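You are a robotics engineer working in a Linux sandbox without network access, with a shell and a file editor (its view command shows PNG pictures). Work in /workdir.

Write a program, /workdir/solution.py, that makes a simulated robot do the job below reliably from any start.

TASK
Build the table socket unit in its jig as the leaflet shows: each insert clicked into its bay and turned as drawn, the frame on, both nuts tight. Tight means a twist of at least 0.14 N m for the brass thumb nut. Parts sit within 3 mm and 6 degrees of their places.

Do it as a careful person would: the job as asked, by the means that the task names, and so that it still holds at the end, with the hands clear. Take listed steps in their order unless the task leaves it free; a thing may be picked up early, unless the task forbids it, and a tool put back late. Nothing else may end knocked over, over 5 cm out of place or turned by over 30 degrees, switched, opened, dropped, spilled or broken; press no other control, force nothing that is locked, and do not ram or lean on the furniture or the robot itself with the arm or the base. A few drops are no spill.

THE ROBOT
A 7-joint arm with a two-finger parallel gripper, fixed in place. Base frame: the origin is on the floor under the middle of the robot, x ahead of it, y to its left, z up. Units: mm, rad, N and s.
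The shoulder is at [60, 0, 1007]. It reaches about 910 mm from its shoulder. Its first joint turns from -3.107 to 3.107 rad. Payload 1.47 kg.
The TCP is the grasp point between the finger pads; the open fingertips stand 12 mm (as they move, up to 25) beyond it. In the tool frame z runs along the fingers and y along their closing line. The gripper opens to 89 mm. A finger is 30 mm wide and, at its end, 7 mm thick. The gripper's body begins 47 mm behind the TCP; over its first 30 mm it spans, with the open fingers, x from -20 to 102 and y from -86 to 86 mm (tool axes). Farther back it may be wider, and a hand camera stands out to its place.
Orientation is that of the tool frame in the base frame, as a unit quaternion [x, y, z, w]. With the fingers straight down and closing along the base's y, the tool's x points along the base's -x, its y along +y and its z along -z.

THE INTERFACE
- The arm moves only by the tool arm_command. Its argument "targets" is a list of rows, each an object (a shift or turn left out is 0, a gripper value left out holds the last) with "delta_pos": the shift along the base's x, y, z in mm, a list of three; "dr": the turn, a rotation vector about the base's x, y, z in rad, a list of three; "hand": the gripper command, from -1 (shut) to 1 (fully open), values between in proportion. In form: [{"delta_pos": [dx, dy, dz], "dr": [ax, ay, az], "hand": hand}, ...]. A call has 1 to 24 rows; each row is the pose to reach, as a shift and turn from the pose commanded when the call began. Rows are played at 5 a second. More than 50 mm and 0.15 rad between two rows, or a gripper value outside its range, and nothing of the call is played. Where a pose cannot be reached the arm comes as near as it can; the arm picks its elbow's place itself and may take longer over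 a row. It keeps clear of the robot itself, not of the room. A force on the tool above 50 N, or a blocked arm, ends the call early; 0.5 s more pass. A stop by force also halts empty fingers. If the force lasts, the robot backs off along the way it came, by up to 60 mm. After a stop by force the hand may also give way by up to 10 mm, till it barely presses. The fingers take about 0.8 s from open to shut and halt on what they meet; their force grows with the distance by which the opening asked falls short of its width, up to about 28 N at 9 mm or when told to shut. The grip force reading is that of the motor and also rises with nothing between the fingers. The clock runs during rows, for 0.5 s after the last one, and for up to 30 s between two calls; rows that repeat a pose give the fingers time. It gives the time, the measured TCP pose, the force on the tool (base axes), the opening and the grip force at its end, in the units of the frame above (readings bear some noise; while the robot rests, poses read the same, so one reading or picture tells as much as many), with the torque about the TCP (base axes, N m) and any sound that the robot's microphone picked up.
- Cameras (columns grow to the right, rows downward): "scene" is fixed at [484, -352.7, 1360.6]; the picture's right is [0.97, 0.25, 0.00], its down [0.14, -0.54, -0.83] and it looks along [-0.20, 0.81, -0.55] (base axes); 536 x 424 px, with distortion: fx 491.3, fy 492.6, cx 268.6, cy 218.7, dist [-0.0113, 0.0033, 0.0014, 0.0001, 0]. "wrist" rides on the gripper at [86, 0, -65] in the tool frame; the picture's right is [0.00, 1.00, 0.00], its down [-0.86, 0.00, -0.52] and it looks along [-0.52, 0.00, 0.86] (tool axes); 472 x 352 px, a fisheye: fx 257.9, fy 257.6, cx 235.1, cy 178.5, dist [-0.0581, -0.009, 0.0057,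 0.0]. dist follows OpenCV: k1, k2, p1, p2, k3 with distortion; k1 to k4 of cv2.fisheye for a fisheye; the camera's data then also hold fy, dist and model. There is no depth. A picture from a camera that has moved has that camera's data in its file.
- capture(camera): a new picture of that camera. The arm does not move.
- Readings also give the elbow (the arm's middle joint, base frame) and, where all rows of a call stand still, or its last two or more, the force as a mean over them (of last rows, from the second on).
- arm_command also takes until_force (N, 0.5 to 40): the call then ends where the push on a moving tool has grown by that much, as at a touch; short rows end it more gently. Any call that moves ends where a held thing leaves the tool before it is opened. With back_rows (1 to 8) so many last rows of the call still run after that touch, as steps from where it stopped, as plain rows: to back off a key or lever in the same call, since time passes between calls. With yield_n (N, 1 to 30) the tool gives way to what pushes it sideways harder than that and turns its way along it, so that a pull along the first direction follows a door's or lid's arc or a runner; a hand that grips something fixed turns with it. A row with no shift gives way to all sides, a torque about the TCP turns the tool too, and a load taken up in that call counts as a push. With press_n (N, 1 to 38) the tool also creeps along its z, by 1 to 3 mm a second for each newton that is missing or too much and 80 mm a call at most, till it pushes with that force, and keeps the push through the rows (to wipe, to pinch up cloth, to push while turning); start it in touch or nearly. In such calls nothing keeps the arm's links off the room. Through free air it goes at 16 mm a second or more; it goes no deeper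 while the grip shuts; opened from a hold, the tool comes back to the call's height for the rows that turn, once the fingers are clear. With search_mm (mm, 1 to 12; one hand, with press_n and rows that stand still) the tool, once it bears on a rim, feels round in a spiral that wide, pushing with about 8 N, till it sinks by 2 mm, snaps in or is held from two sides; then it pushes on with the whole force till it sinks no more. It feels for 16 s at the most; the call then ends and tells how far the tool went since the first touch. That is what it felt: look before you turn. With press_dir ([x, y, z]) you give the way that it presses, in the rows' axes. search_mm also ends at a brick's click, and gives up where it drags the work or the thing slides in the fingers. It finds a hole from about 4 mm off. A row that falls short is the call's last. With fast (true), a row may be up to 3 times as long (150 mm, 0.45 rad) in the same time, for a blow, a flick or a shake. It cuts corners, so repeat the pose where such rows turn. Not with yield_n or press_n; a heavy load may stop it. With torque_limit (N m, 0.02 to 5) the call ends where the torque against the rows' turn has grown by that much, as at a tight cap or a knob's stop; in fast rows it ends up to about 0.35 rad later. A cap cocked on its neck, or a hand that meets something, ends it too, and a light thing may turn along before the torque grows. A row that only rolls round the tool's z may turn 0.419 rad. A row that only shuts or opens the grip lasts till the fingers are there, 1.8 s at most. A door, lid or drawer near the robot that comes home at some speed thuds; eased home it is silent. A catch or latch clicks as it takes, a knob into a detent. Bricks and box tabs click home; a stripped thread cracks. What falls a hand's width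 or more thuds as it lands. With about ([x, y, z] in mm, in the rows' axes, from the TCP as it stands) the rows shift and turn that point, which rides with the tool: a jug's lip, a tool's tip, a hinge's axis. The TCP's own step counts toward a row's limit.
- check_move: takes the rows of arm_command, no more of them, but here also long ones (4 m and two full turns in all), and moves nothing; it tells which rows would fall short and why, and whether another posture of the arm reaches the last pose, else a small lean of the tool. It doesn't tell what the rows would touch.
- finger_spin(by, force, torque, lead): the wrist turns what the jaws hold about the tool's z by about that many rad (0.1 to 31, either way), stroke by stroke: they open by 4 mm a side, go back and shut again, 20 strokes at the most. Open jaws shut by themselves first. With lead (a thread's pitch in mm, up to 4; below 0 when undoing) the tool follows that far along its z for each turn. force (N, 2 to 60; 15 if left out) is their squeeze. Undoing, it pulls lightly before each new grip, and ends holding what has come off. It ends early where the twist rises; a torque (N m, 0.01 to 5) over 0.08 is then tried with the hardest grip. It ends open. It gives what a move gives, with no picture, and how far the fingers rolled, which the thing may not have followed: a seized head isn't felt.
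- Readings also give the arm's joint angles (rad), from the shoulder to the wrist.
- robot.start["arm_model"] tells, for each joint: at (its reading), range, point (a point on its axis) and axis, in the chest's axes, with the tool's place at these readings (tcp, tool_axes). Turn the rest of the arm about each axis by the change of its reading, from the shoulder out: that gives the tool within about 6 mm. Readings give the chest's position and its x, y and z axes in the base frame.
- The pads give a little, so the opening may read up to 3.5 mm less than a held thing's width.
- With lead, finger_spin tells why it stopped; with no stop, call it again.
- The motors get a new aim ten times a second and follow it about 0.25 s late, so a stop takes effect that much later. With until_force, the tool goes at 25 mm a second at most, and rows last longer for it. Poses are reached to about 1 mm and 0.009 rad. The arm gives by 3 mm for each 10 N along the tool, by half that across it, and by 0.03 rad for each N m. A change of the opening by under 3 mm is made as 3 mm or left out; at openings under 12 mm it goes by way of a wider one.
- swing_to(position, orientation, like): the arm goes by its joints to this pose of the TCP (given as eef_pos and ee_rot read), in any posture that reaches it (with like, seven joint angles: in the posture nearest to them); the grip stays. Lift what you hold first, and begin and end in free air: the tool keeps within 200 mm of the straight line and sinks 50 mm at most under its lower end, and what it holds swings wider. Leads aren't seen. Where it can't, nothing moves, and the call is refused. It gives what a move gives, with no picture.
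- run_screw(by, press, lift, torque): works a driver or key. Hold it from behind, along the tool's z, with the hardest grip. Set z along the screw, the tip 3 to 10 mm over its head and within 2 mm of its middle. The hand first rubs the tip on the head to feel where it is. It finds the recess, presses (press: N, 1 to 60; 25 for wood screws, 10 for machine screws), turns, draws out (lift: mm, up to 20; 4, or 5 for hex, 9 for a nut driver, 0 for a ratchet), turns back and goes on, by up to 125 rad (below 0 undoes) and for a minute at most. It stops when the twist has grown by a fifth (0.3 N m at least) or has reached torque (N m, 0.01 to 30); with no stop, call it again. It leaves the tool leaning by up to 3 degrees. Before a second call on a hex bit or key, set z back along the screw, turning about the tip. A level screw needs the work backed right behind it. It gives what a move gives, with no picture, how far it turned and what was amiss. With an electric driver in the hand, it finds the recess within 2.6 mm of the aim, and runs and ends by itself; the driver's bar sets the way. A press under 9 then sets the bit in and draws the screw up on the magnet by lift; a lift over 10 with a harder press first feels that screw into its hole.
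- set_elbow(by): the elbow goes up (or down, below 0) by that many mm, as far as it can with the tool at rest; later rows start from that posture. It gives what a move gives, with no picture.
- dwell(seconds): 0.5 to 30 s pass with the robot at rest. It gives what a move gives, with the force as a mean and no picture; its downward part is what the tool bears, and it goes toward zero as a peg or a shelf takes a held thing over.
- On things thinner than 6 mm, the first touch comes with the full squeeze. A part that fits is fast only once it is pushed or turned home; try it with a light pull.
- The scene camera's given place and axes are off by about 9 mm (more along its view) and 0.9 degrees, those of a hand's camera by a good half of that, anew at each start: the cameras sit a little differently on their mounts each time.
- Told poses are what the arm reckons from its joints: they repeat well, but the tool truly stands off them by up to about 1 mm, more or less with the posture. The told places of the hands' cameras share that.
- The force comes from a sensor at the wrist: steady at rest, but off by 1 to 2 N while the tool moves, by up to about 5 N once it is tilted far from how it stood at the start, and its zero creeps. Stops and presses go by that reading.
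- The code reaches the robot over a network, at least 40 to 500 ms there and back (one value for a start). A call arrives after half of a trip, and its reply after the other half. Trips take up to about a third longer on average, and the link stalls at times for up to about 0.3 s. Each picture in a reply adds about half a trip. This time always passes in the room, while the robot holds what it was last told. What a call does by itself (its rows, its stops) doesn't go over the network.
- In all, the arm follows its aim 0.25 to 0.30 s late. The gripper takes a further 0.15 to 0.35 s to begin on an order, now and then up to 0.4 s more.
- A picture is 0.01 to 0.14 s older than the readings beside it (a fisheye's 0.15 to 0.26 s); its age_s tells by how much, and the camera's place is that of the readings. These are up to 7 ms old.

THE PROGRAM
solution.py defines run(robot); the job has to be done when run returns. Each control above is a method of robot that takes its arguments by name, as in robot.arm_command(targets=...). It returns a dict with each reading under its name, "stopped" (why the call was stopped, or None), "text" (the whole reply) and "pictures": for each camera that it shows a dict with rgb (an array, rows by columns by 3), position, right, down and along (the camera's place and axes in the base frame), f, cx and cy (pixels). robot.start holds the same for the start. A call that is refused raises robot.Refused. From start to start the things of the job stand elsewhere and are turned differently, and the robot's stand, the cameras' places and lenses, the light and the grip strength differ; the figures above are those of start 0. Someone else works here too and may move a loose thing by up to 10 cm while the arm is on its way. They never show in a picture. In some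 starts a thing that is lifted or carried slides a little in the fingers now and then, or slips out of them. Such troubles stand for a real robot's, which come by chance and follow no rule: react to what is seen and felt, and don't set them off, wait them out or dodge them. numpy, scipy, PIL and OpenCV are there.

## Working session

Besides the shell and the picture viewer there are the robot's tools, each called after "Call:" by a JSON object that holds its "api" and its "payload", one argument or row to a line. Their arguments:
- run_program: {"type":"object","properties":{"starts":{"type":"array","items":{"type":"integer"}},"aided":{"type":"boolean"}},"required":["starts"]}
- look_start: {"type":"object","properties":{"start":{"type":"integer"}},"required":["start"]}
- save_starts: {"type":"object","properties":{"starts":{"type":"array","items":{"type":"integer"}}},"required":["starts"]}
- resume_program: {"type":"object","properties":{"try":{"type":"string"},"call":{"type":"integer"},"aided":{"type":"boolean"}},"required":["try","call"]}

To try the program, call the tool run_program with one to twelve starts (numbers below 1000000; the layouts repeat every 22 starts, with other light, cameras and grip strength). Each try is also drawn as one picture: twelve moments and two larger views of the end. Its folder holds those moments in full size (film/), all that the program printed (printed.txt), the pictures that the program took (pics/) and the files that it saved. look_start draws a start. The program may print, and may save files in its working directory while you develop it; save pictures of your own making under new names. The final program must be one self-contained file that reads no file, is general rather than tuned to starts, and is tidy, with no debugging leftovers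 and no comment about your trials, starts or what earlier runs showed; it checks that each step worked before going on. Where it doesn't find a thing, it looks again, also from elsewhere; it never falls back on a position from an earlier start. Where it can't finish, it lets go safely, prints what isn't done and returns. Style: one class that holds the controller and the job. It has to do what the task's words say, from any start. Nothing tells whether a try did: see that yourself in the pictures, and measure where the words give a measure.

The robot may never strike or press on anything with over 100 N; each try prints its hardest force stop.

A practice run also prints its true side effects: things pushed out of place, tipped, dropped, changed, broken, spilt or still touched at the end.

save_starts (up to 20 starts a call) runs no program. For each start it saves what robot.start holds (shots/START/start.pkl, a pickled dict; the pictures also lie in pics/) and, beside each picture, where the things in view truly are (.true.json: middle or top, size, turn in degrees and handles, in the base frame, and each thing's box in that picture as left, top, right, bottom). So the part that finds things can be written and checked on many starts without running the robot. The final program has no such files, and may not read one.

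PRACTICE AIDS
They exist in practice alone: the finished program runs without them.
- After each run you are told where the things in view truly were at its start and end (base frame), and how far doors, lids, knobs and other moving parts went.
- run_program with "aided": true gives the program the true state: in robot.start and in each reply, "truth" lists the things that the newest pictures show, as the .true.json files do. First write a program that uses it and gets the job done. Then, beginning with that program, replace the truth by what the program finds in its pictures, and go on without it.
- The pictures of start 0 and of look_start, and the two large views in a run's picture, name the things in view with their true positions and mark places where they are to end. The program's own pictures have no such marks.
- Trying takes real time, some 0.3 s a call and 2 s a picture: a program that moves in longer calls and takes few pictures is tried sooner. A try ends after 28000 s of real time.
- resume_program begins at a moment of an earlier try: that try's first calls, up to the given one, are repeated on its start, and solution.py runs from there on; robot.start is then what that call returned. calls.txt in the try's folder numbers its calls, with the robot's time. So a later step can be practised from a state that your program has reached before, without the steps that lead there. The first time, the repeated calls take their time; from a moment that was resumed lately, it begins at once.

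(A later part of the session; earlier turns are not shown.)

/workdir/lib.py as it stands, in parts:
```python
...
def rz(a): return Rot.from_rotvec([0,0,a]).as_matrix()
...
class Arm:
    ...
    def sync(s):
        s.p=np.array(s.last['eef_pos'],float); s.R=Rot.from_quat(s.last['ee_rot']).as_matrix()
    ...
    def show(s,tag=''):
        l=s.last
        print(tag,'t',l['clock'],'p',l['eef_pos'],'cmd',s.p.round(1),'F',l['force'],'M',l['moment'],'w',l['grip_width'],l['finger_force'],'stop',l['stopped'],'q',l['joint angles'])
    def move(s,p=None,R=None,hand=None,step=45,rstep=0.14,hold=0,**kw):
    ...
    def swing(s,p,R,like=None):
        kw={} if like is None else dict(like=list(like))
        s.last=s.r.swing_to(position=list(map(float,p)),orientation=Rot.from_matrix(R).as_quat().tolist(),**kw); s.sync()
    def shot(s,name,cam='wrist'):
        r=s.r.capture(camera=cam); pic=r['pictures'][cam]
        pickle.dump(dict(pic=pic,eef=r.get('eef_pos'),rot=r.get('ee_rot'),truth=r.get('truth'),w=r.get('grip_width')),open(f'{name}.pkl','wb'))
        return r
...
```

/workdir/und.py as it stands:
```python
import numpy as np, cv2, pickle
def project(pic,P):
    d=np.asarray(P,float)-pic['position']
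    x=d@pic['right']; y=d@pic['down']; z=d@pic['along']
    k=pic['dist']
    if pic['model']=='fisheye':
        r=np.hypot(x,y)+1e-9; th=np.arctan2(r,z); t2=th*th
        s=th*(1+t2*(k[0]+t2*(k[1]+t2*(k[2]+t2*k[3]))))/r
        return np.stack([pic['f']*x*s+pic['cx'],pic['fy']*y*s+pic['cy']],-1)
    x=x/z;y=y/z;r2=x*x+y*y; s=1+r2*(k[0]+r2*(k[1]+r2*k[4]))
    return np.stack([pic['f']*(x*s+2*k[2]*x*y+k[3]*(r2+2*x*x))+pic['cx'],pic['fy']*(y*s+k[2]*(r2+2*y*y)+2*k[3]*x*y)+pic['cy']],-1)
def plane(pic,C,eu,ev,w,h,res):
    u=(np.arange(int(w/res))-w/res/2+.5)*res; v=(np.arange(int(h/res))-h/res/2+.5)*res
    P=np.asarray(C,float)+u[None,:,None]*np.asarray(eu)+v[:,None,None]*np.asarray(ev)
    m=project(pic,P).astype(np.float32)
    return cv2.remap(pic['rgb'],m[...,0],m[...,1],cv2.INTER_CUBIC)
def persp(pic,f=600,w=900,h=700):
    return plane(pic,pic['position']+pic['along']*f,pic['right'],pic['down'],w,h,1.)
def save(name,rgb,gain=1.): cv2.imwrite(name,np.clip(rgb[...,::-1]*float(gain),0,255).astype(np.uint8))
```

View /workdir/runs/005_start1/film.png

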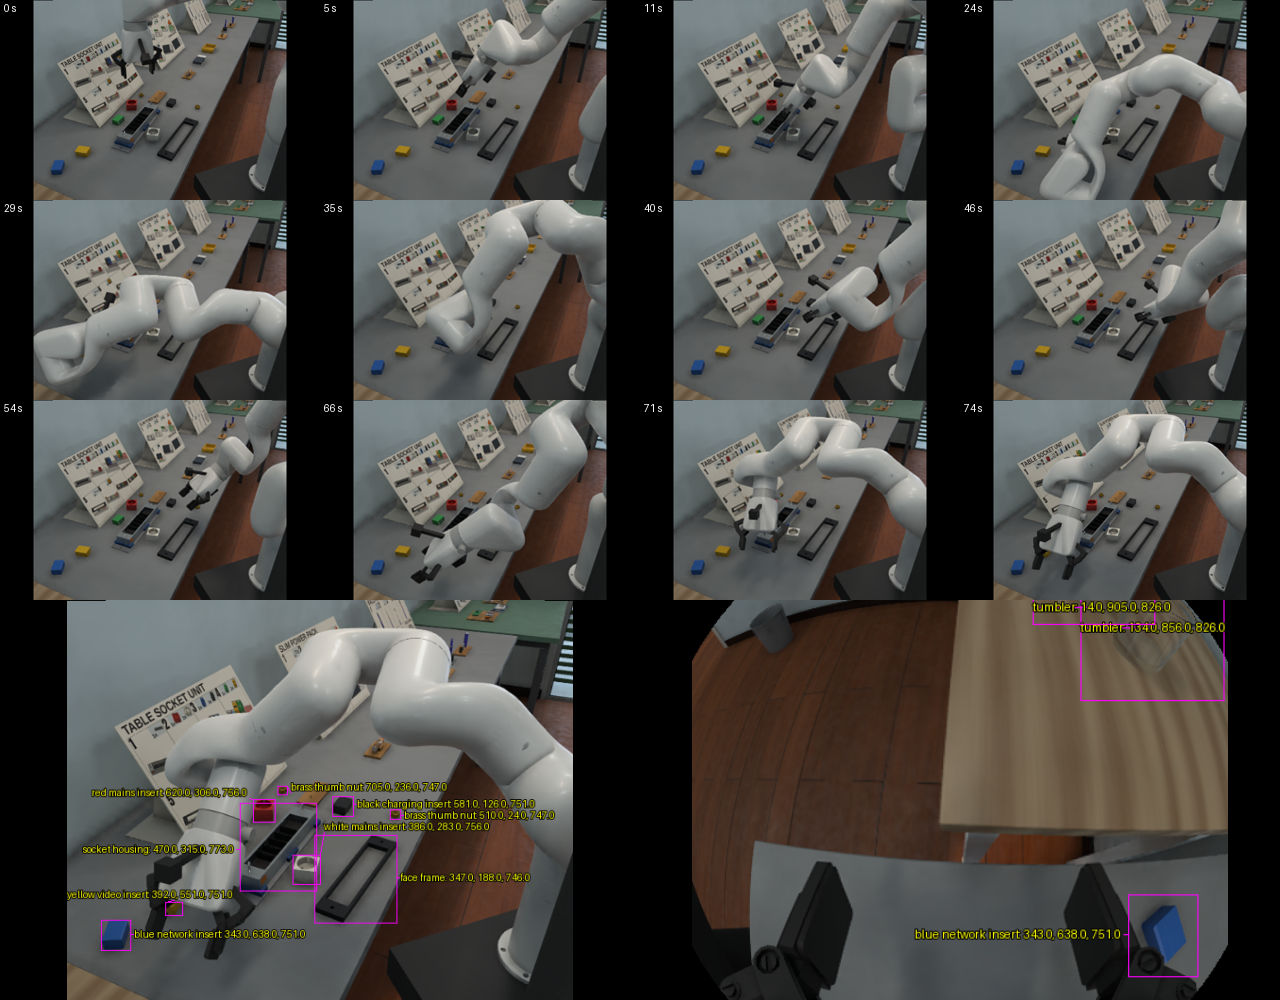

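```bash
cd /workdir; cat >> lib.py <<'E'
def tool(yaw,tilt=0.):
    "tool x (camera side) points horizontally along yaw; tilt>0: camera on top"
    return rz(yaw)@Rot.from_rotvec([0,-tilt,0]).as_matrix()@np.diag([1.,-1,-1])
E
cat > solution.py <<'E'
import sys; sys.path.insert(0,'/workdir')
from lib import *
def run(robot):
    A=Arm(robot)
    sc=robot.start['pictures']['scene']
    c=sc['position']+sc['along']*420
    az=np.arctan2(sc['along'][1],sc['along'][0])
    P=c+[0,0,-90]
    A.move(P,tool(az+np.pi/2),hold=2); A.show('a'); A.shot('g_side','scene')
    A.move(P,tool(az+np.pi),hold=2); A.show('b'); A.shot('g_front','scene');A.shot('w_open')
    A.move(hand=0,hold=4); A.show('b'); A.shot('g_front_half','scene');A.shot('w_half')
    A.move(hand=-1,hold=4); A.show('b'); A.shot('g_front_shut','scene');A.shot('w_shut')
    A.move(P,tool(az+np.pi/2),hold=2); A.show('a'); A.shot('g_side_shut','scene')
    A.move(P,tool(az+0.1),hold=2); A.show('a'); A.shot('g_back','scene')
    S=np.array([490,140,800.])
    A.move(P,tool(np.radians(135)))
    A.move(S+[0,0,100]); 
    for h in (1,0.6,0.3,0,-0.3,-0.5,-1):
        A.move(S-[0,0,25],hand=h,hold=5)
        r=A.move(S-[0,0,55],until_force=3,step=2); A.show('touch %s'%h)
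        A.last=robot.dwell(seconds=0.5); A.show('   ')
    print(r['text'])
    for t in (20,35,55,-20,-30,-35):
        A.move(S,tool(np.radians(135),np.radians(t)),hand=0,hold=3)
        A.move(S-[0,0,20]); A.show('pre')
        r=A.move(S-[0,0,55],until_force=3,step=2); A.show('tilt %s'%t)
        A.last=robot.dwell(seconds=0.5); A.show('   ')
        if t in(55,-35): A.shot('t%d'%t,'scene')
        A.move(S)
E
python3 - <<'E'
import json
for t in json.load(open('/workdir/shots/6/pics/000_scene.true.json'))['things']: print(t['name'],t['centre'],t['yaw'])
E
```

```text
face frame [407.0, 314.0, 746.0] -23.0
white mains insert [226.0, 636.0, 756.0] -4.0
black charging insert [563.0, 179.0, 751.0] -63.0
blue network insert [330.0, 690.0, 751.0] 80.0
yellow video insert [534.0, 525.0, 751.0] -50.0
green audio insert [150.0, 550.0, 751.0] 96.0
red mains insert [687.0, 380.0, 756.0] 57.0
brass thumb nut [590.0, 446.0, 747.0] 79.0
brass thumb nut [527.0, 347.0, 747.0] -72.0
socket housing [435.0, 491.0, 773.0] -45.0
```

```bash
cd /workdir; cat > solution.py <<'E'
import sys; sys.path.insert(0,'/workdir')
from lib import *
def run(robot):
    A=Arm(robot)
    sc=robot.start['pictures']['scene']
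    c=sc['position']+sc['along']*420
    az=np.arctan2(sc['along'][1],sc['along'][0])
    P=c+[0,0,-90]
    like=[0.2,-0.3,0,2,0,1.4,0]
    A.swing(P,tool(az),like); A.show('a'); A.shot('g_back','scene');A.shot('w_open')
    A.move(P,tool(az-np.pi/2),hold=2); A.show('a'); A.shot('g_side','scene')
    A.move(P,tool(az-np.pi),hold=2); A.show('b'); A.shot('g_front','scene')
    A.move(hand=0,hold=4); A.show('b'); A.shot('g_front_half','scene');A.shot('w_half')
    A.move(hand=-1,hold=4); A.show('b'); A.shot('g_front_shut','scene');A.shot('w_shut')
    S=np.array([272,498,800.]); Y=np.radians(-45)
    A.swing(S+[0,0,100],tool(Y),[1.1,0.3,0,2,0,1,1.9]); A.show('s')
    for h in (1,0.6,0.3,0,-0.3,-0.5,-1):
        A.move(S-[0,0,30],hand=h,hold=5)
        r=A.move(S-[0,0,55],until_force=3,step=2); A.show('touch %s'%h)
        A.last=robot.dwell(seconds=0.5); A.show('   ')
    print(r['text'])
    for t in (20,35,55,-20,-30,-35):
        A.move(S,tool(Y,np.radians(t)),hand=0,hold=3)
        A.move(S-[0,0,20]); A.show('pre')
        r=A.move(S-[0,0,55],until_force=3,step=2); A.show('tilt %s'%t)
        A.last=robot.dwell(seconds=0.5); A.show('   ')
        if t in(55,-35): A.shot('t%d'%t,'scene')
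        A.move(S)
E
```

```text
(no output)
```

Call:
{"api": "run_program", "payload": {
  "starts": [6]
}}

```text
start 6: the program ran to its end; ended at 102 s after 67 calls; force stops 0; side effects: none; picture: runs/006_start6/film.png
truly, at the start (base frame, mm): face frame middle [407.0, 314.0, 746.0], turned -23.0 degrees; white mains insert middle [226.0, 636.0, 756.0], turned -4.0 degrees; black charging insert middle [563.0, 179.0, 751.0], turned -63.0 degrees; blue network insert middle [330.0, 690.0, 751.0], turned 80.0 degrees; yellow video insert middle [534.0, 525.0, 751.0], turned -50.0 degrees; green audio insert middle [150.0, 550.0, 751.0], turned 96.0 degrees; red mains insert middle [687.0, 380.0, 756.0], turned 57.0 degrees; brass thumb nut middle [590.0, 446.0, 747.0], turned 79.0 degrees; brass thumb nut middle [527.0, 347.0, 747.0], turned -72.0 degrees; socket housing middle [435.0, 491.0, 773.0], turned -45.0 degrees
truly, at the end (base frame, mm): face frame middle [407.0, 314.0, 746.0], turned -23.0 degrees; white mains insert middle [226.0, 636.0, 756.0], turned -4.0 degrees; black charging insert middle [563.0, 179.0, 751.0], turned -63.0 degrees; blue network insert middle [330.0, 690.0, 751.0], turned 80.0 degrees; yellow video insert middle [534.0, 525.0, 751.0], turned -50.0 degrees; green audio insert middle [150.0, 550.0, 751.0], turned 96.0 degrees; red mains insert middle [687.0, 380.0, 756.0], turned 57.0 degrees; brass thumb nut middle [590.0, 446.0, 747.0], turned 79.0 degrees; brass thumb nut middle [527.0, 347.0, 747.0], turned -72.0 degrees; socket housing middle [435.0, 491.0, 773.0], turned -45.0 degrees; leaflet middle [645.0, 645.0, 873.0], turned -49.0 degrees; nut board middle [629.0, 339.0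, 747.0], turned -45.0 degrees
89]
tilt 55 t 75.7 p [272.3, 498.1, 765.5] cmd [272.3 498.1 765.5] F [-0.2, -0.3, 0.8] M [0.01, 0.02, 0.04] w 44.8 0.1 stop stopped in row 9: the force on the tool changed by as much as was asked; the commanded pose now lies on the row's line, as far along as the tool got q [1.656, 1.026, -0.295, 1.286, -0.478, 1.503, 2.398]
    t 76.9 p [272.3, 498.2, 765.6] cmd [272.3 498.1 765.5] F [-0.4, -0.2, 0.4] M [0.01, -0.01, 0.06] w 44.8 0.1 stop None q [1.656, 1.026, -0.295, 1.286, -0.478, 1.503, 2.4]
pre t 82.3 p [272.2, 497.9, 780.3] cmd [272. 498. 780.] F [-0.4, 0.6, -0.3] M [-0.07, -0.04, 0.01] w 44.8 0.1 stop None q [0.925, 0.475, 0.166, 2.035, 0.476, 0.595, 1.463]
tilt -20 t 84.7 p [272.0, 497.5, 767.4] cmd [272.  497.5 767.4] F [-0.3, -0.2, 0.7] M [0.0, -0.04, -0.02] w 44.8 0.1 stop stopped in row 8: the force on the tool changed by as much as was asked; the commanded pose now lies on the row's line, as far along as the tool got q [0.923, 0.504, 0.169, 2.035, 0.485, 0.567, 1.449]
    t 85.8 p [272.1, 497.5, 767.4] cmd [272.  497.5 767.4] F [-0.3, -0.1, 0.4] M [0.0, -0.03, -0.01] w 44.8 0.1 stop None q [0.923, 0.504, 0.169, 2.035, 0.485, 0.567, 1.449]
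pre t 89.5 p [271.3, 498.2, 780.4] cmd [272. 498. 780.] F [-0.1, 0.1, 0.0] M [-0.02, -0.01, 0.01] w 44.8 0.1 stop None q [0.777, 0.494, 0.276, 2.051, 0.71, 0.606, 1.206]
tilt -30 t 91.8 p [272.1, 498.4, 768.0] cmd [272.1 498.4 768. ] F [-0.4, -0.1, 0.8] M [-0.04, -0.04, -0.01] w 44.8 0.1 stop stopped in row 8: the force on the tool changed by as much as was asked; the commanded pose now lies on the row's line, as far along as the tool got q [0.775, 0.525, 0.278, 2.044, 0.716, 0.585, 1.189]
    t 93.0 p [272.1, 498.4, 768.1] cmd [272.1 498.4 768. ] F [-0.4, 0.1, 0.4] M [-0.04, -0.03, -0.01] w 44.8 0.3 stop None q [0.775, 0.525, 0.278, 2.044, 0.717, 0.585, 1.189]
pre t 96.4 p [272.3, 497.9, 780.4] cmd [272. 498. 780.] F [-0.1, 0.3, 0.2] M [-0.04, -0.03, 0.01] w 44.8 0.1 stop None q [0.705, 0.515, 0.318, 2.046, 0.812, 0.639, 1.096]
tilt -35 t 98.9 p [272.3, 497.3, 768.0] cmd [272.3 497.3 768. ] F [-0.1, 0.0, 0.2] M [0.0, 0.0, 0.0] w 44.8 0.0 stop stopped in row 9: the force on the tool changed by as much as was asked; the commanded pose now lies on the row's line, as far along as the tool got q [0.705, 0.545, 0.321, 2.04, 0.82, 0.618, 1.075]
    t 100.1 p [272.2, 497.4, 768.0] cmd [272.3 497.3 768. ] F [-0.4, 0.1, -0.1] M [0.0, -0.03, -0.02] w 44.8 0.2 stop None q [0.705, 0.545, 0.321, 2.04, 0.82, 0.618, 1.075]
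```

```bash
cd /workdir; grep -E "^(touch|tilt|  |a |b )" runs/006_start6/printed.txt | sed -E 's/ stop .*//; s/cmd \[[^]]*\]//' | cut -c1-150; python3 -c "
from und import *
from scipy.spatial.transform import Rotation as Rot
d='runs/006_start6/'
P=np.array([0,0,0.])
import re
L=open(d+'printed.txt').read().split('\n')
sc=pickle.load(open(d+'g_side.pkl','rb'))['pic']
P=sc['position']+sc['along']*420+[0,0,-90]; az=np.arctan2(sc['along'][1],sc['along'][0])
e=np.array([np.sin(az),-np.cos(az),0])
def g(n):
    im=plane(pickle.load(open(d+n+'.pkl','rb'))['pic'],P+[0,0,120],e,[0,0,-1],260,320,0.5).copy()
    for u in range(-120,121,20): cv2.line(im,(260+2*u,0),(260+2*u,640),(255,255,0) if u==0 else (0,110,110),1)
    for v in range(-20,281,20): cv2.line(im,(0,560-2*v),(520,560-2*v),(255,255,0) if v==0 else (0,110,110),1)
    return im
save('tmp/a.png',np.hstack([g('g_side'),g('g_back'),g('g_front_half')]),1.7)
"
```

```text
a t 2.2 p [492.0, 58.5, 1030.6]  F [0.7, 0.3, 0.0] M [-0.05, 0.11, 0.01] w 88.8 0.0
a t 7.1 p [492.3, 56.9, 1030.2]  F [-0.4, -0.1, 0.0] M [0.01, -0.05, 0.0] w 88.8 0.0
b t 10.9 p [492.4, 56.7, 1030.7]  F [-0.1, 0.3, -0.1] M [-0.04, 0.0, 0.0] w 88.8 0.0
b t 13.5 p [492.4, 56.8, 1030.7]  F [-0.3, 0.4, -0.1] M [-0.06, -0.03, -0.01] w 44.8 0.1
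b t 16.6 p [492.4, 56.8, 1030.7]  F [-0.2, 0.2, 0.0] M [-0.03, -0.02, -0.01] w 0.0 21.2
touch 1 t 24.4 p [272.9, 497.8, 752.4]  F [-0.4, -0.4, 0.7] M [0.05, -0.03, 0.0] w 88.8 0.2
    t 25.5 p [273.0, 497.8, 752.4]  F [-0.6, -0.4, 0.5] M [0.05, -0.04, 0.01] w 88.8 0.4
touch 0.6 t 29.9 p [272.8, 498.2, 758.5]  F [-0.2, -0.1, 0.7] M [-0.01, -0.02, 0.01] w 70.8 0.1
    t 31.1 p [271.6, 497.8, 758.5]  F [0.0, 0.0, -0.1] M [0.01, 0.0, 0.0] w 70.8 0.0
touch 0.3 t 35.0 p [271.8, 497.9, 761.5]  F [-0.8, -0.3, 0.5] M [0.0, -0.1, 0.0] w 57.6 0.0
    t 36.2 p [271.8, 497.9, 761.5]  F [-0.7, -0.1, 0.5] M [0.0, -0.08, 0.0] w 57.6 0.0
touch 0 t 40.0 p [271.9, 497.3, 763.5]  F [-0.5, -0.3, 0.9] M [0.0, -0.06, 0.01] w 44.8 0.2
    t 41.1 p [272.0, 497.4, 763.5]  F [-0.4, -0.3, 0.4] M [0.03, -0.04, 0.01] w 44.8 0.2
touch -0.3 t 44.7 p [271.6, 498.3, 764.9]  F [0.0, -0.3, 0.8] M [0.01, 0.03, 0.0] w 30.8 0.0
    t 45.9 p [271.7, 498.3, 764.9]  F [0.1, -0.2, 0.5] M [0.0, 0.04, 0.0] w 30.8 0.0
touch -0.5 t 49.4 p [272.0, 497.3, 765.2]  F [0.0, -0.6, 0.8] M [0.06, 0.02, 0.01] w 21.6 0.0
    t 50.6 p [272.1, 497.3, 765.2]  F [0.1, -0.6, 0.4] M [0.08, 0.04, 0.01] w 21.6 0.1
touch -1 t 54.2 p [271.8, 498.3, 764.4]  F [-0.2, -1.0, 0.9] M [0.1, 0.01, 0.01] w 0.0 22.7
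    t 55.4 p [271.9, 498.4, 764.4]  F [-0.3, -0.5, 0.6] M [0.07, -0.04, 0.0] w 0.0 22.6
tilt 20 t 60.7 p [272.1, 498.3, 767.2]  F [-0.2, -0.7, 0.7] M [0.06, 0.01, 0.02] w 44.8 0.1
    t 61.9 p [272.1, 498.4, 767.2]  F [-0.2, -0.5, 0.5] M [0.05, 0.01, 0.02] w 44.8 0.8
tilt 35 t 67.9 p [271.8, 498.0, 767.6]  F [0.2, -0.3, 0.8] M [0.06, 0.05, 0.02] w 44.8 0.0
    t 69.1 p [271.8, 498.0, 767.6]  F [-0.1, -0.3, 0.6] M [0.06, 0.03, 0.03] w 44.8 0.0
tilt 55 t 75.7 p [272.3, 498.1, 765.5]  F [-0.2, -0.3, 0.8] M [0.01, 0.02, 0.04] w 44.8 0.1
    t 76.9 p [272.3, 498.2, 765.6]  F [-0.4, -0.2, 0.4] M [0.01, -0.01, 0.06] w 44.8 0.1
tilt -20 t 84.7 p [272.0, 497.5, 767.4]  F [-0.3, -0.2, 0.7] M [0.0, -0.04, -0.02] w 44.8 0.1
    t 85.8 p [272.1, 497.5, 767.4]  F [-0.3, -0.1, 0.4] M [0.0, -0.03, -0.01] w 44.8 0.1
tilt -30 t 91.8 p [272.1, 498.4, 768.0]  F [-0.4, -0.1, 0.8] M [-0.04, -0.04, -0.01] w 44.8 0.1
    t 93.0 p [272.1, 498.4, 768.1]  F [-0.4, 0.1, 0.4] M [-0.04, -0.03, -0.01] w 44.8 0.3
tilt -35 t 98.9 p [272.3, 497.3, 768.0]  F [-0.1, 0.0, 0.2] M [0.0, 0.0, 0.0] w 44.8 0.0
    t 100.1 p [272.2, 497.4, 768.0]  F [-0.4, 0.1, -0.1] M [0.0, -0.03, -0.02] w 44.8 0.2
```

View /workdir/tmp/a.png

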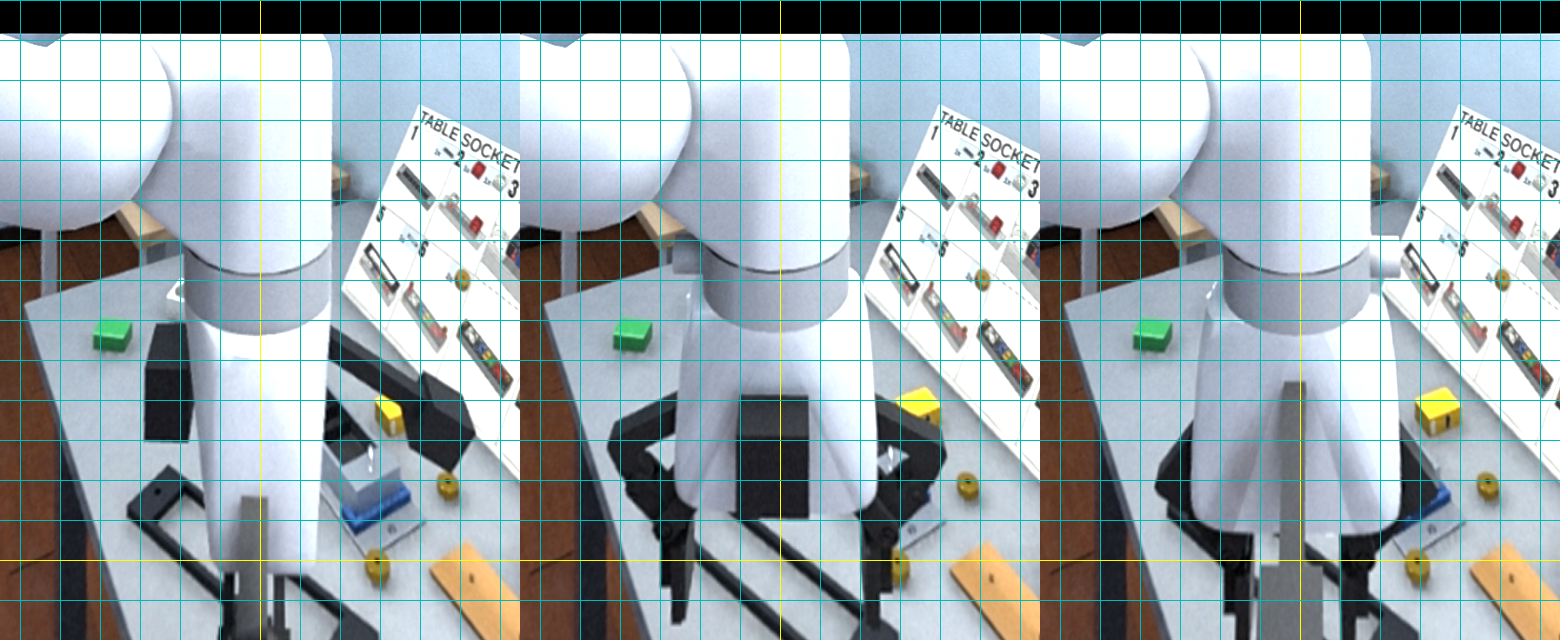

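```bash
cd /workdir; python3 -c "
from und import *
d='runs/005_start1/'
a=np.radians(-45); ex=np.array([np.cos(a),np.sin(a),0]); ey=np.array([-np.sin(a),np.cos(a),0])
def g(n,z):
    im=plane(pickle.load(open(d+n+'.pkl','rb'))['pic'],[470,315,z],ex,-ey,320,84,0.2).copy()
    for u in range(-150,151,10): cv2.line(im,(800+5*u,0),(800+5*u,12 if u%50 else 25),(255,255,0),1)
    return im
save('tmp/a.png',np.vstack([g('h_l',780),g('h_c',780),g('h_r',780)]),1.25)
"
```

```text
(no output)
```

View /workdir/tmp/a.png

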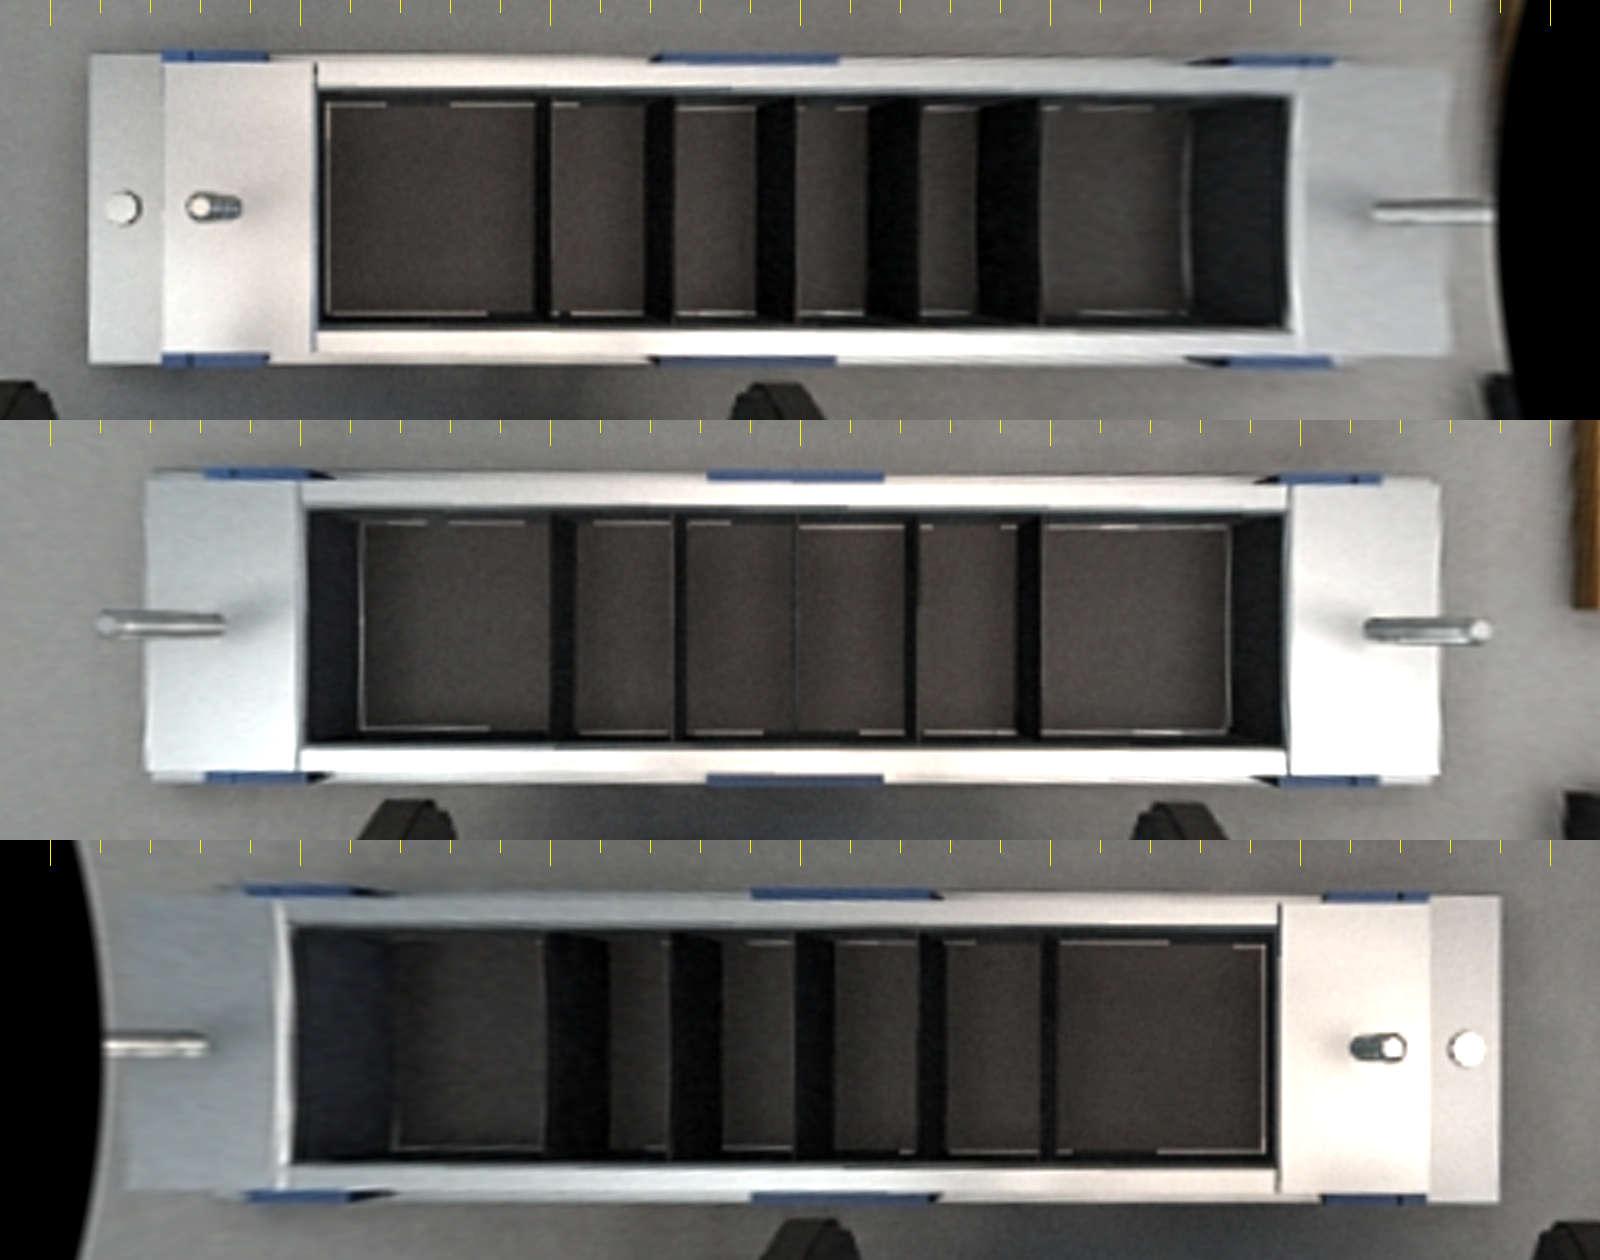

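```bash
cd /workdir; cat >> lib.py <<'E'
def brief(A,tag):
    l=A.last; p=np.array(l['eef_pos'])
    extra=[x for x in l['text'].split('\n') if not x.split(':')[0] in ('clock','eef_pos','ee_rot','force','mean force','moment','grip_width','finger_force','joint angles','elbow','chest position','chest axes',"joints allow a turn about the tool's z of")]
    print(tag,'t',l['clock'],'p',A.loc(p).round(1),'c',A.loc(A.p).round(1),'F',l['force'],'M',l['moment'],'w',l['grip_width'],l['finger_force'],[e[:150] for e in extra])
Arm.loc=lambda s,p:np.asarray(p)
E
cat > solution.py <<'E'
import sys; sys.path.insert(0,'/workdir')
from lib import *
def run(robot):
    A=Arm(robot); Y=np.radians(-45); RH=rz(Y); H0=RH@[-40,655,0]
    H=lambda x,y,z:H0+RH@[x,y,z]
    A.loc=lambda p:RH.T@(p-H0)
    A.swing(H(-60,-30,860),tool(Y),[1.1,0.3,0,2,0,1,1.9]); A.move(hand=-1,hold=4)
    def touch(n,x,y,z0,z1,yaw=Y):
        A.move(H(x,y,845),tool(yaw)); A.move(H(x,y,z0)); A.move(H(x,y,z1),until_force=3,step=2); brief(A,n); A.move(H(x,y,845))
    touch('wall',-60,-31,815,795)
    touch('floor',-73,0,800,770,Y+np.pi/2)
    touch('divider',0,0,812,790,Y+np.pi/2)
    touch('plate',-113,20,815,795)
    touch('stud',-113,0,835,815)
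    W=np.array([226,636,0.])
    A.move(W+[0,0,860],tool(np.radians(-4)),hand=0.5,hold=2); A.shot('white_hover')
    A.move(W+[0,0,785],hold=1); A.shot('white_down')
    A.move(hand=-1); brief(A,'grip'); A.shot('white_grip')
    A.move(W+[0,0,850]); A.move(H(-73,0,850),tool(Y)); A.move(H(-73,0,835),hold=2);brief(A,'over'); A.shot('white_over')
    for z in (826,823,820,817,814,811,809,807,805):
        A.move(H(-73,0,z),until_force=25,step=1.5,hold=2); brief(A,'down %d'%z)
    A.shot('white_in')
    A.move(hand=0.4,hold=3); brief(A,'open'); A.move(H(-73,0,850),hold=2); A.shot('white_after')
    A.move(hand=-0.3,hold=3); A.move(H(-73,0,830));
    A.move(H(-73,0,800),until_force=3,step=2); brief(A,'top')
    A.move(A.p-[0,0,10],until_force=25,step=1,hold=2); brief(A,'press')
    A.move(H(-73,0,830));
    A.move(H(-73,0,800),until_force=3,step=2); brief(A,'top')
    A.move(H(-73,0,860),hand=1,hold=2); A.shot('white_end')
E
```

```text
(no output)
```

Call:
{"api": "run_program", "payload": {
  "starts": [6]
}}

```text
start 6: the program ran to its end; ended at 90 s after 53 calls; force stops 0; side effects: none; picture: runs/007_start6/film.png
truly, at the start (base frame, mm): face frame middle [407.0, 314.0, 746.0], turned -23.0 degrees; white mains insert middle [226.0, 636.0, 756.0], turned -4.0 degrees; black charging insert middle [563.0, 179.0, 751.0], turned -63.0 degrees; blue network insert middle [330.0, 690.0, 751.0], turned 80.0 degrees; yellow video insert middle [534.0, 525.0, 751.0], turned -50.0 degrees; green audio insert middle [150.0, 550.0, 751.0], turned 96.0 degrees; red mains insert middle [687.0, 380.0, 756.0], turned 57.0 degrees; brass thumb nut middle [590.0, 446.0, 747.0], turned 79.0 degrees; brass thumb nut middle [527.0, 347.0,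 747.0], turned -72.0 degrees; socket housing middle [435.0, 491.0, 773.0], turned -45.0 degrees
truly, at the end (base frame, mm): face frame middle [407.0, 314.0, 746.0], turned -23.0 degrees; white mains insert middle [383.0, 543.0, 776.0], turned -45.0 degrees; black charging insert middle [563.0, 179.0, 751.0], turned -63.0 degrees; blue network insert middle [330.0, 690.0, 751.0], turned 80.0 degrees; yellow video insert middle [534.0, 525.0, 751.0], turned -50.0 degrees; green audio insert middle [150.0, 550.0, 751.0], turned 96.0 degrees; red mains insert middle [687.0, 380.0, 756.0], turned 57.0 degrees; brass thumb nut middle [590.0, 446.0, 747.0], turned 79.0 degrees; brass thumb nut middle [527.0, 347.0, 747.0], turned -72.0 degrees; socket housing middle [435.0, 492.0, 773.0], turned -45.0 degrees; leaflet middle [645.0, 645.0, 873.0], turned -49.0 degrees; nut board middle [629.0, 339.0, 747.0], turned -45.0 degrees
l got"]
stud t 40.7 p [-1.129e+02  1.000e-01  8.261e+02] c [-1.129e+02  1.000e-01  8.261e+02] F [-0.1, -0.8, 0.5] M [0.06, 0.01, 0.0] w 0.0 22.3 ["stopped in row 7: the force on the tool changed by as much as was asked; the commanded pose now lies on the row's line, as far along as the tool got"]
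grip t 48.2 p [-249.9  -45.6  785.3] c [-249.9  -45.5  785. ] F [-0.3, 0.0, 0.0] M [-0.03, -0.03, 0.0] w 44.8 28.0 []
over t 53.6 p [-7.380e+01 -3.000e-01  8.342e+02] c [-73.  -0. 835.] F [-0.1, -0.3, -0.1] M [0.04, -0.01, -0.01] w 44.8 27.6 []
down 826 t 56.2 p [-7.37e+01 -4.00e-01  8.25e+02] c [-73.  -0. 826.] F [-0.2, -0.1, -0.2] M [0.02, -0.03, 0.0] w 44.8 27.4 []
down 823 t 57.7 p [-7.320e+01  1.000e-01  8.224e+02] c [-73.  -0. 823.] F [0.1, -0.9, 0.5] M [0.06, -0.12, -0.02] w 44.8 27.1 []
down 820 t 59.2 p [-7.260e+01  2.000e-01  8.202e+02] c [-73.  -0. 820.] F [1.5, -2.1, 2.3] M [-0.03, -0.06, 0.0] w 44.8 27.6 []
down 817 t 60.7 p [-72.6  -0.  816.1] c [-73.  -0. 817.] F [1.4, -2.3, 0.8] M [-0.03, -0.1, -0.02] w 44.8 27.5 []
down 814 t 62.2 p [-72.6  -0.  813.8] c [-73.  -0. 814.] F [2.5, -1.4, 0.7] M [-0.03, -0.08, -0.03] w 44.8 27.0 []
down 811 t 63.7 p [-7.260e+01 -3.000e-01  8.109e+02] c [-73.  -0. 811.] F [2.7, -1.5, 1.3] M [-0.07, -0.1, -0.01] w 44.8 27.7 []
down 809 t 65.2 p [-7.260e+01 -4.000e-01  8.084e+02] c [-73.  -0. 809.] F [3.1, -1.9, 0.7] M [-0.01, -0.07, -0.02] w 44.8 27.6 []
down 807 t 66.8 p [-7.260e+01 -3.000e-01  8.069e+02] c [-73.  -0. 807.] F [3.1, -2.4, 1.7] M [0.0, -0.03, -0.01] w 44.8 27.8 []
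down 805 t 68.3 p [-7.250e+01 -3.000e-01  8.055e+02] c [-73.  -0. 805.] F [2.7, -2.6, 2.1] M [-0.05, -0.05, -0.01] w 44.8 27.8 []
open t 71.5 p [-7.250e+01 -3.000e-01  8.055e+02] c [-73.  -0. 805.] F [0.1, -0.2, 0.1] M [0.03, 0.01, 0.01] w 62.4 0.0 []
top t 79.1 p [-7.310e+01  7.000e-01  8.171e+02] c [-7.310e+01  7.000e-01  8.171e+02] F [-0.4, -0.4, 0.8] M [0.03, -0.02, 0.0] w 31.2 0.6 ["stopped in row 9: the force on the tool changed by as much as was asked; the commanded pose now lies on the row's line, as far along as the tool got"]
press t 82.9 p [-73.1   2.8 816.9] c [-7.310e+01  7.000e-01  8.071e+02] F [-1.7, -2.7, 14.0] M [-0.2, 0.1, 0.01] w 31.6 4.8 []
top t 87.5 p [-7.300e+01  1.000e-01  8.173e+02] c [-7.300e+01  1.000e-01  8.173e+02] F [-0.1, -0.3, 1.0] M [0.04, 0.01, 0.0] w 31.2 0.4 ["stopped in row 8: the force on the tool changed by as much as was asked; the commanded pose now lies on the row's line, as far along as the tool got"]
```

```bash
cd /workdir; sed -i '1a np.set_printoptions(suppress=True,linewidth=200,precision=2)' lib.py; head -5 runs/007_start6/printed.txt | cut -c1-120; python3 -c "
from und import *
d='runs/007_start6/'
def g(n): return cv2.resize(pickle.load(open(d+n+'.pkl','rb'))['pic']['rgb'],None,fx=1.15,fy=1.15,interpolation=cv2.INTER_CUBIC)
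save('tmp/a.png',np.vstack([np.hstack([g('white_hover'),g('white_grip'),g('white_over')]),np.hstack([g('white_in'),g('white_after'),g('white_end')])]),1.2)
"
```

```text
wall t 12.3 p [-59.3 -30.8 803.2] c [-59.3 -30.8 803.2] F [-0.3, -0.1, 0.7] M [-0.03, -0.01, 0.0] w 0.0 20.0 ["stopped i
floor t 22.4 p [-7.390e+01  3.000e-01  7.833e+02] c [-7.390e+01  3.000e-01  7.833e+02] F [-0.1, -0.1, 0.9] M [-0.05, 0.0
divider t 28.4 p [-2.000e-01  4.000e-01  7.991e+02] c [-2.000e-01  4.000e-01  7.991e+02] F [-0.5, 0.3, 0.8] M [-0.02, -0
plate t 35.8 p [-112.1   19.5  803.2] c [-112.1   19.5  803.2] F [-0.5, -0.4, 0.7] M [0.01, -0.04, 0.0] w 0.0 19.9 ["sto
stud t 40.7 p [-1.129e+02  1.000e-01  8.261e+02] c [-1.129e+02  1.000e-01  8.261e+02] F [-0.1, -0.8, 0.5] M [0.06, 0.01,
```

View /workdir/tmp/a.png

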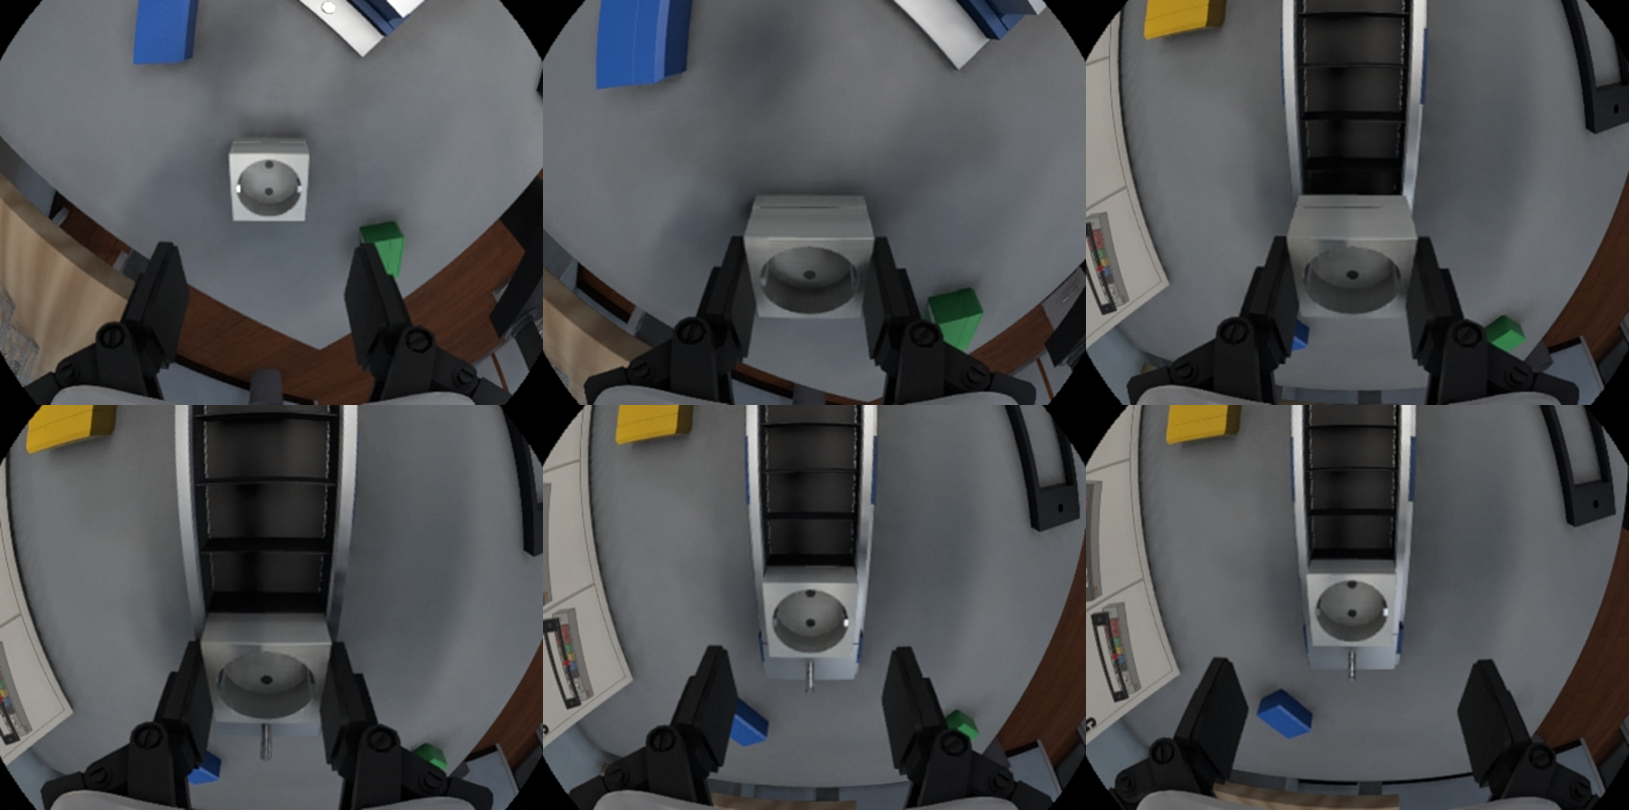

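```bash
cd /workdir; cat > solution.py <<'E'
import sys; sys.path.insert(0,'/workdir')
from lib import *
rad=np.radians
def run(robot):
    A=Arm(robot); Y=rad(-45); RH=rz(Y); H0=RH@[-40,655,0]
    H=lambda x,y,z:H0+RH@[x,y,z]
    A.loc=lambda p:RH.T@(p-H0)
    def still(n,**kw):
        A.last=robot.arm_command(targets=[{}]*n,**kw); A.sync()
    W=np.array([226,636,0.])
    A.swing(W+[0,0,860],tool(rad(-4)),[1.1,0.3,0,2,0,1,1.3]); A.move(hand=0.5,hold=2)
    A.move(W+[0,0,786],hold=1)
    A.move(hand=-1); brief(A,'grip')
    A.move(W+[0,0,850]); A.move(H(-73,0,850),tool(Y)); A.move(H(-73,0,830),hold=2)
    A.move(H(-73,0,800),until_force=6,step=3); brief(A,'down')
    for f in (10,14,18,22,26,30):
        still(6,press_n=f); brief(A,'press %d'%f)
        if 'click' in A.last['text']: break
    A.move(A.p+[0,0,12],until_force=6,step=1); brief(A,'pull')
    A.move(hand=0.4,hold=3); brief(A,'open'); A.move(H(-73,0,850),hold=2)
    # green: turn it upright where it lies
    G=np.array([150,550,0.]); ya=rad(96)
    A.swing(G+[0,0,860],tool(ya),[1.4,0.3,0,2,0,1,-.3]); A.shot('green_hover')
    A.move(G+[0,0,860],tool(ya+np.pi/2)); A.move(G+[0,0,860],tool(ya+rad(170)),hold=2); A.shot('green_hover2'); brief(A,'x'); print(A.last['joint angles'])
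E
```

```text
(no output)
```

Call:
{"api": "run_program", "payload": {
  "starts": [6]
}}

```text
start 6: the program ran to its end; ended at 48 s after 22 calls; force stops 0; side effects: none; picture: runs/008_start6/film.png
truly, at the start (base frame, mm): face frame middle [407.0, 314.0, 746.0], turned -23.0 degrees; white mains insert middle [226.0, 636.0, 756.0], turned -4.0 degrees; black charging insert middle [563.0, 179.0, 751.0], turned -63.0 degrees; blue network insert middle [330.0, 690.0, 751.0], turned 80.0 degrees; yellow video insert middle [534.0, 525.0, 751.0], turned -50.0 degrees; green audio insert middle [150.0, 550.0, 751.0], turned 96.0 degrees; red mains insert middle [687.0, 380.0, 756.0], turned 57.0 degrees; brass thumb nut middle [590.0, 446.0, 747.0], turned 79.0 degrees; brass thumb nut middle [527.0, 347.0, 747.0], turned -72.0 degrees; socket housing middle [435.0, 491.0, 773.0], turned -45.0 degrees
truly, at the end (base frame, mm): face frame middle [407.0, 314.0, 746.0], turned -23.0 degrees; white mains insert middle [145.0, 681.0, 756.0], turned -20.0 degrees; black charging insert middle [563.0, 179.0, 751.0], turned -63.0 degrees; blue network insert middle [330.0, 690.0, 751.0], turned 80.0 degrees; yellow video insert middle [534.0, 525.0, 751.0], turned -50.0 degrees; green audio insert middle [150.0, 550.0, 751.0], turned 96.0 degrees; red mains insert middle [687.0, 380.0, 756.0], turned 57.0 degrees; brass thumb nut middle [590.0, 446.0, 747.0], turned 79.0 degrees; brass thumb nut middle [527.0, 347.0, 747.0], turned -72.0 degrees; socket housing middle [435.0, 491.0, 773.0], turned -45.0 degrees
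grip t 9.7 p [-249.3  -45.3  786. ] c [-249.9  -45.5  786. ] F [-0.3, -0.2, -0.5] M [0.02, -0.05, 0.0] w 0.0 21.0 []
down t 18.3 p [-72.9   0.8 800.6] c [-73.  -0. 800.] F [0.0, -0.3, -0.5] M [0.04, 0.01, 0.0] w 0.0 21.4 []
press 10 t 20.2 p [-72.9   1.3 783.3] c [-72.9   1.3 783.3] F [-3.4, -3.7, 10.9] M [-0.14, 0.05, -0.01] w 0.0 22.4 []
press 14 t 22.1 p [-72.9   1.5 783.2] c [-72.9   1.5 783.2] F [-3.2, -4.7, 13.5] M [-0.16, 0.07, -0.01] w 0.0 22.3 []
press 18 t 24.0 p [-72.9   1.5 783.2] c [-72.9   1.5 783.2] F [-4.9, -7.0, 18.0] M [-0.24, 0.08, -0.01] w 0.0 21.9 []
press 22 t 25.9 p [-72.9   1.5 783.2] c [-72.9   1.5 783.2] F [-5.9, -8.9, 21.4] M [-0.26, 0.13, -0.01] w 0.0 21.7 []
press 26 t 27.8 p [-72.9   1.5 783.2] c [-72.9   1.5 783.2] F [-7.9, -11.6, 26.1] M [-0.31, 0.12, 0.0] w 0.0 21.7 []
press 30 t 29.8 p [-72.9   1.5 783.2] c [-72.9   1.5 783.2] F [-8.6, -13.2, 29.2] M [-0.36, 0.19, -0.01] w 0.0 22.2 []
pull t 32.9 p [-72.9   1.5 783.3] c [-72.9   1.5 795.2] F [-2.1, -2.7, 9.8] M [-0.09, 0.0, -0.02] w 0.0 22.0 []
open t 36.4 p [-72.8   3.7 787.3] c [-72.9   1.5 795.2] F [0.8, 0.6, 4.4] M [0.06, -0.07, 0.02] w 61.6 0.0 []
x t 48.0 p [-242.2 -160.   860.1] c [-242.8 -160.   860. ] F [-0.1, -0.5, 0.4] M [0.07, 0.0, 0.0] w 62.0 0.1 []
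[0.949, 0.454, 0.522, 1.826, -0.281, 0.932, -3.04]
```

```bash
cd /workdir; cat > solution.py <<'E'
import sys; sys.path.insert(0,'/workdir')
from lib import *
rad=np.radians
def run(robot):
    A=Arm(robot); Y=rad(-45); RH=rz(Y); H0=RH@[-40,655,0]
    H=lambda x,y,z:H0+RH@[x,y,z]
    A.loc=lambda p:RH.T@(p-H0)
    def still(n,**kw):
        A.last=robot.arm_command(targets=[{}]*n,**kw)
    def find(name,near=None):
        for cam in ('wrist','scene'):
            T=[t for t in robot.capture(camera=cam)['truth'] if t['name'].startswith(name)]
            if T:
                if near is not None: T.sort(key=lambda t:np.hypot(*(np.array(t['centre'])-near)[:2]))
                print(T[0]); return np.array(T[0]['centre'][:2]+[0.]),rad(T[0]['yaw'])
    W,ya=find('white')
    A.swing(W+[0,0,830],tool(ya),[1.1,0.3,0,2,0,1,1.3]); A.move(hand=0.5,hold=2)
    W,ya=find('white'); A.move(W+[0,0,830],tool(ya))
    A.move(W+[0,0,786],hold=1)
    A.move(hand=-1); brief(A,'grip')
    A.move(W+[0,0,850]); A.move(H(-73,0,850),tool(Y)); A.move(H(-73,0,830),hold=2)
    A.move(H(-73,0,800),until_force=6,step=3); brief(A,'down')
    for f in (10,14,18,22,26,30):
        still(6,press_n=f,yield_n=3); brief(A,'press %d'%f)
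        if 'click' in A.last['text']: break
    for k in range(6):
        A.move(A.p+[0,0,4],hold=2); brief(A,'pull')
        if A.last['force'][2]<-4: break
    A.move(hand=0.4,hold=3); brief(A,'open'); A.move(A.p+[0,0,50],hold=2); A.sync()
    G,ya=find('green')
    A.swing(G+[0,0,860],tool(ya),[1.4,0.3,0,2,0,1,-.3]); A.shot('green_hover')
    G,ya=find('green')
    A.move(G+[0,0,860],tool(ya-np.pi/2),hold=2);A.shot('green_hover2');  A.move(G+[0,0,860],tool(ya-np.pi),hold=2); A.shot('green_hover3'); brief(A,'x'); print(A.last['joint angles'])
E
```

```text
(no output)
```

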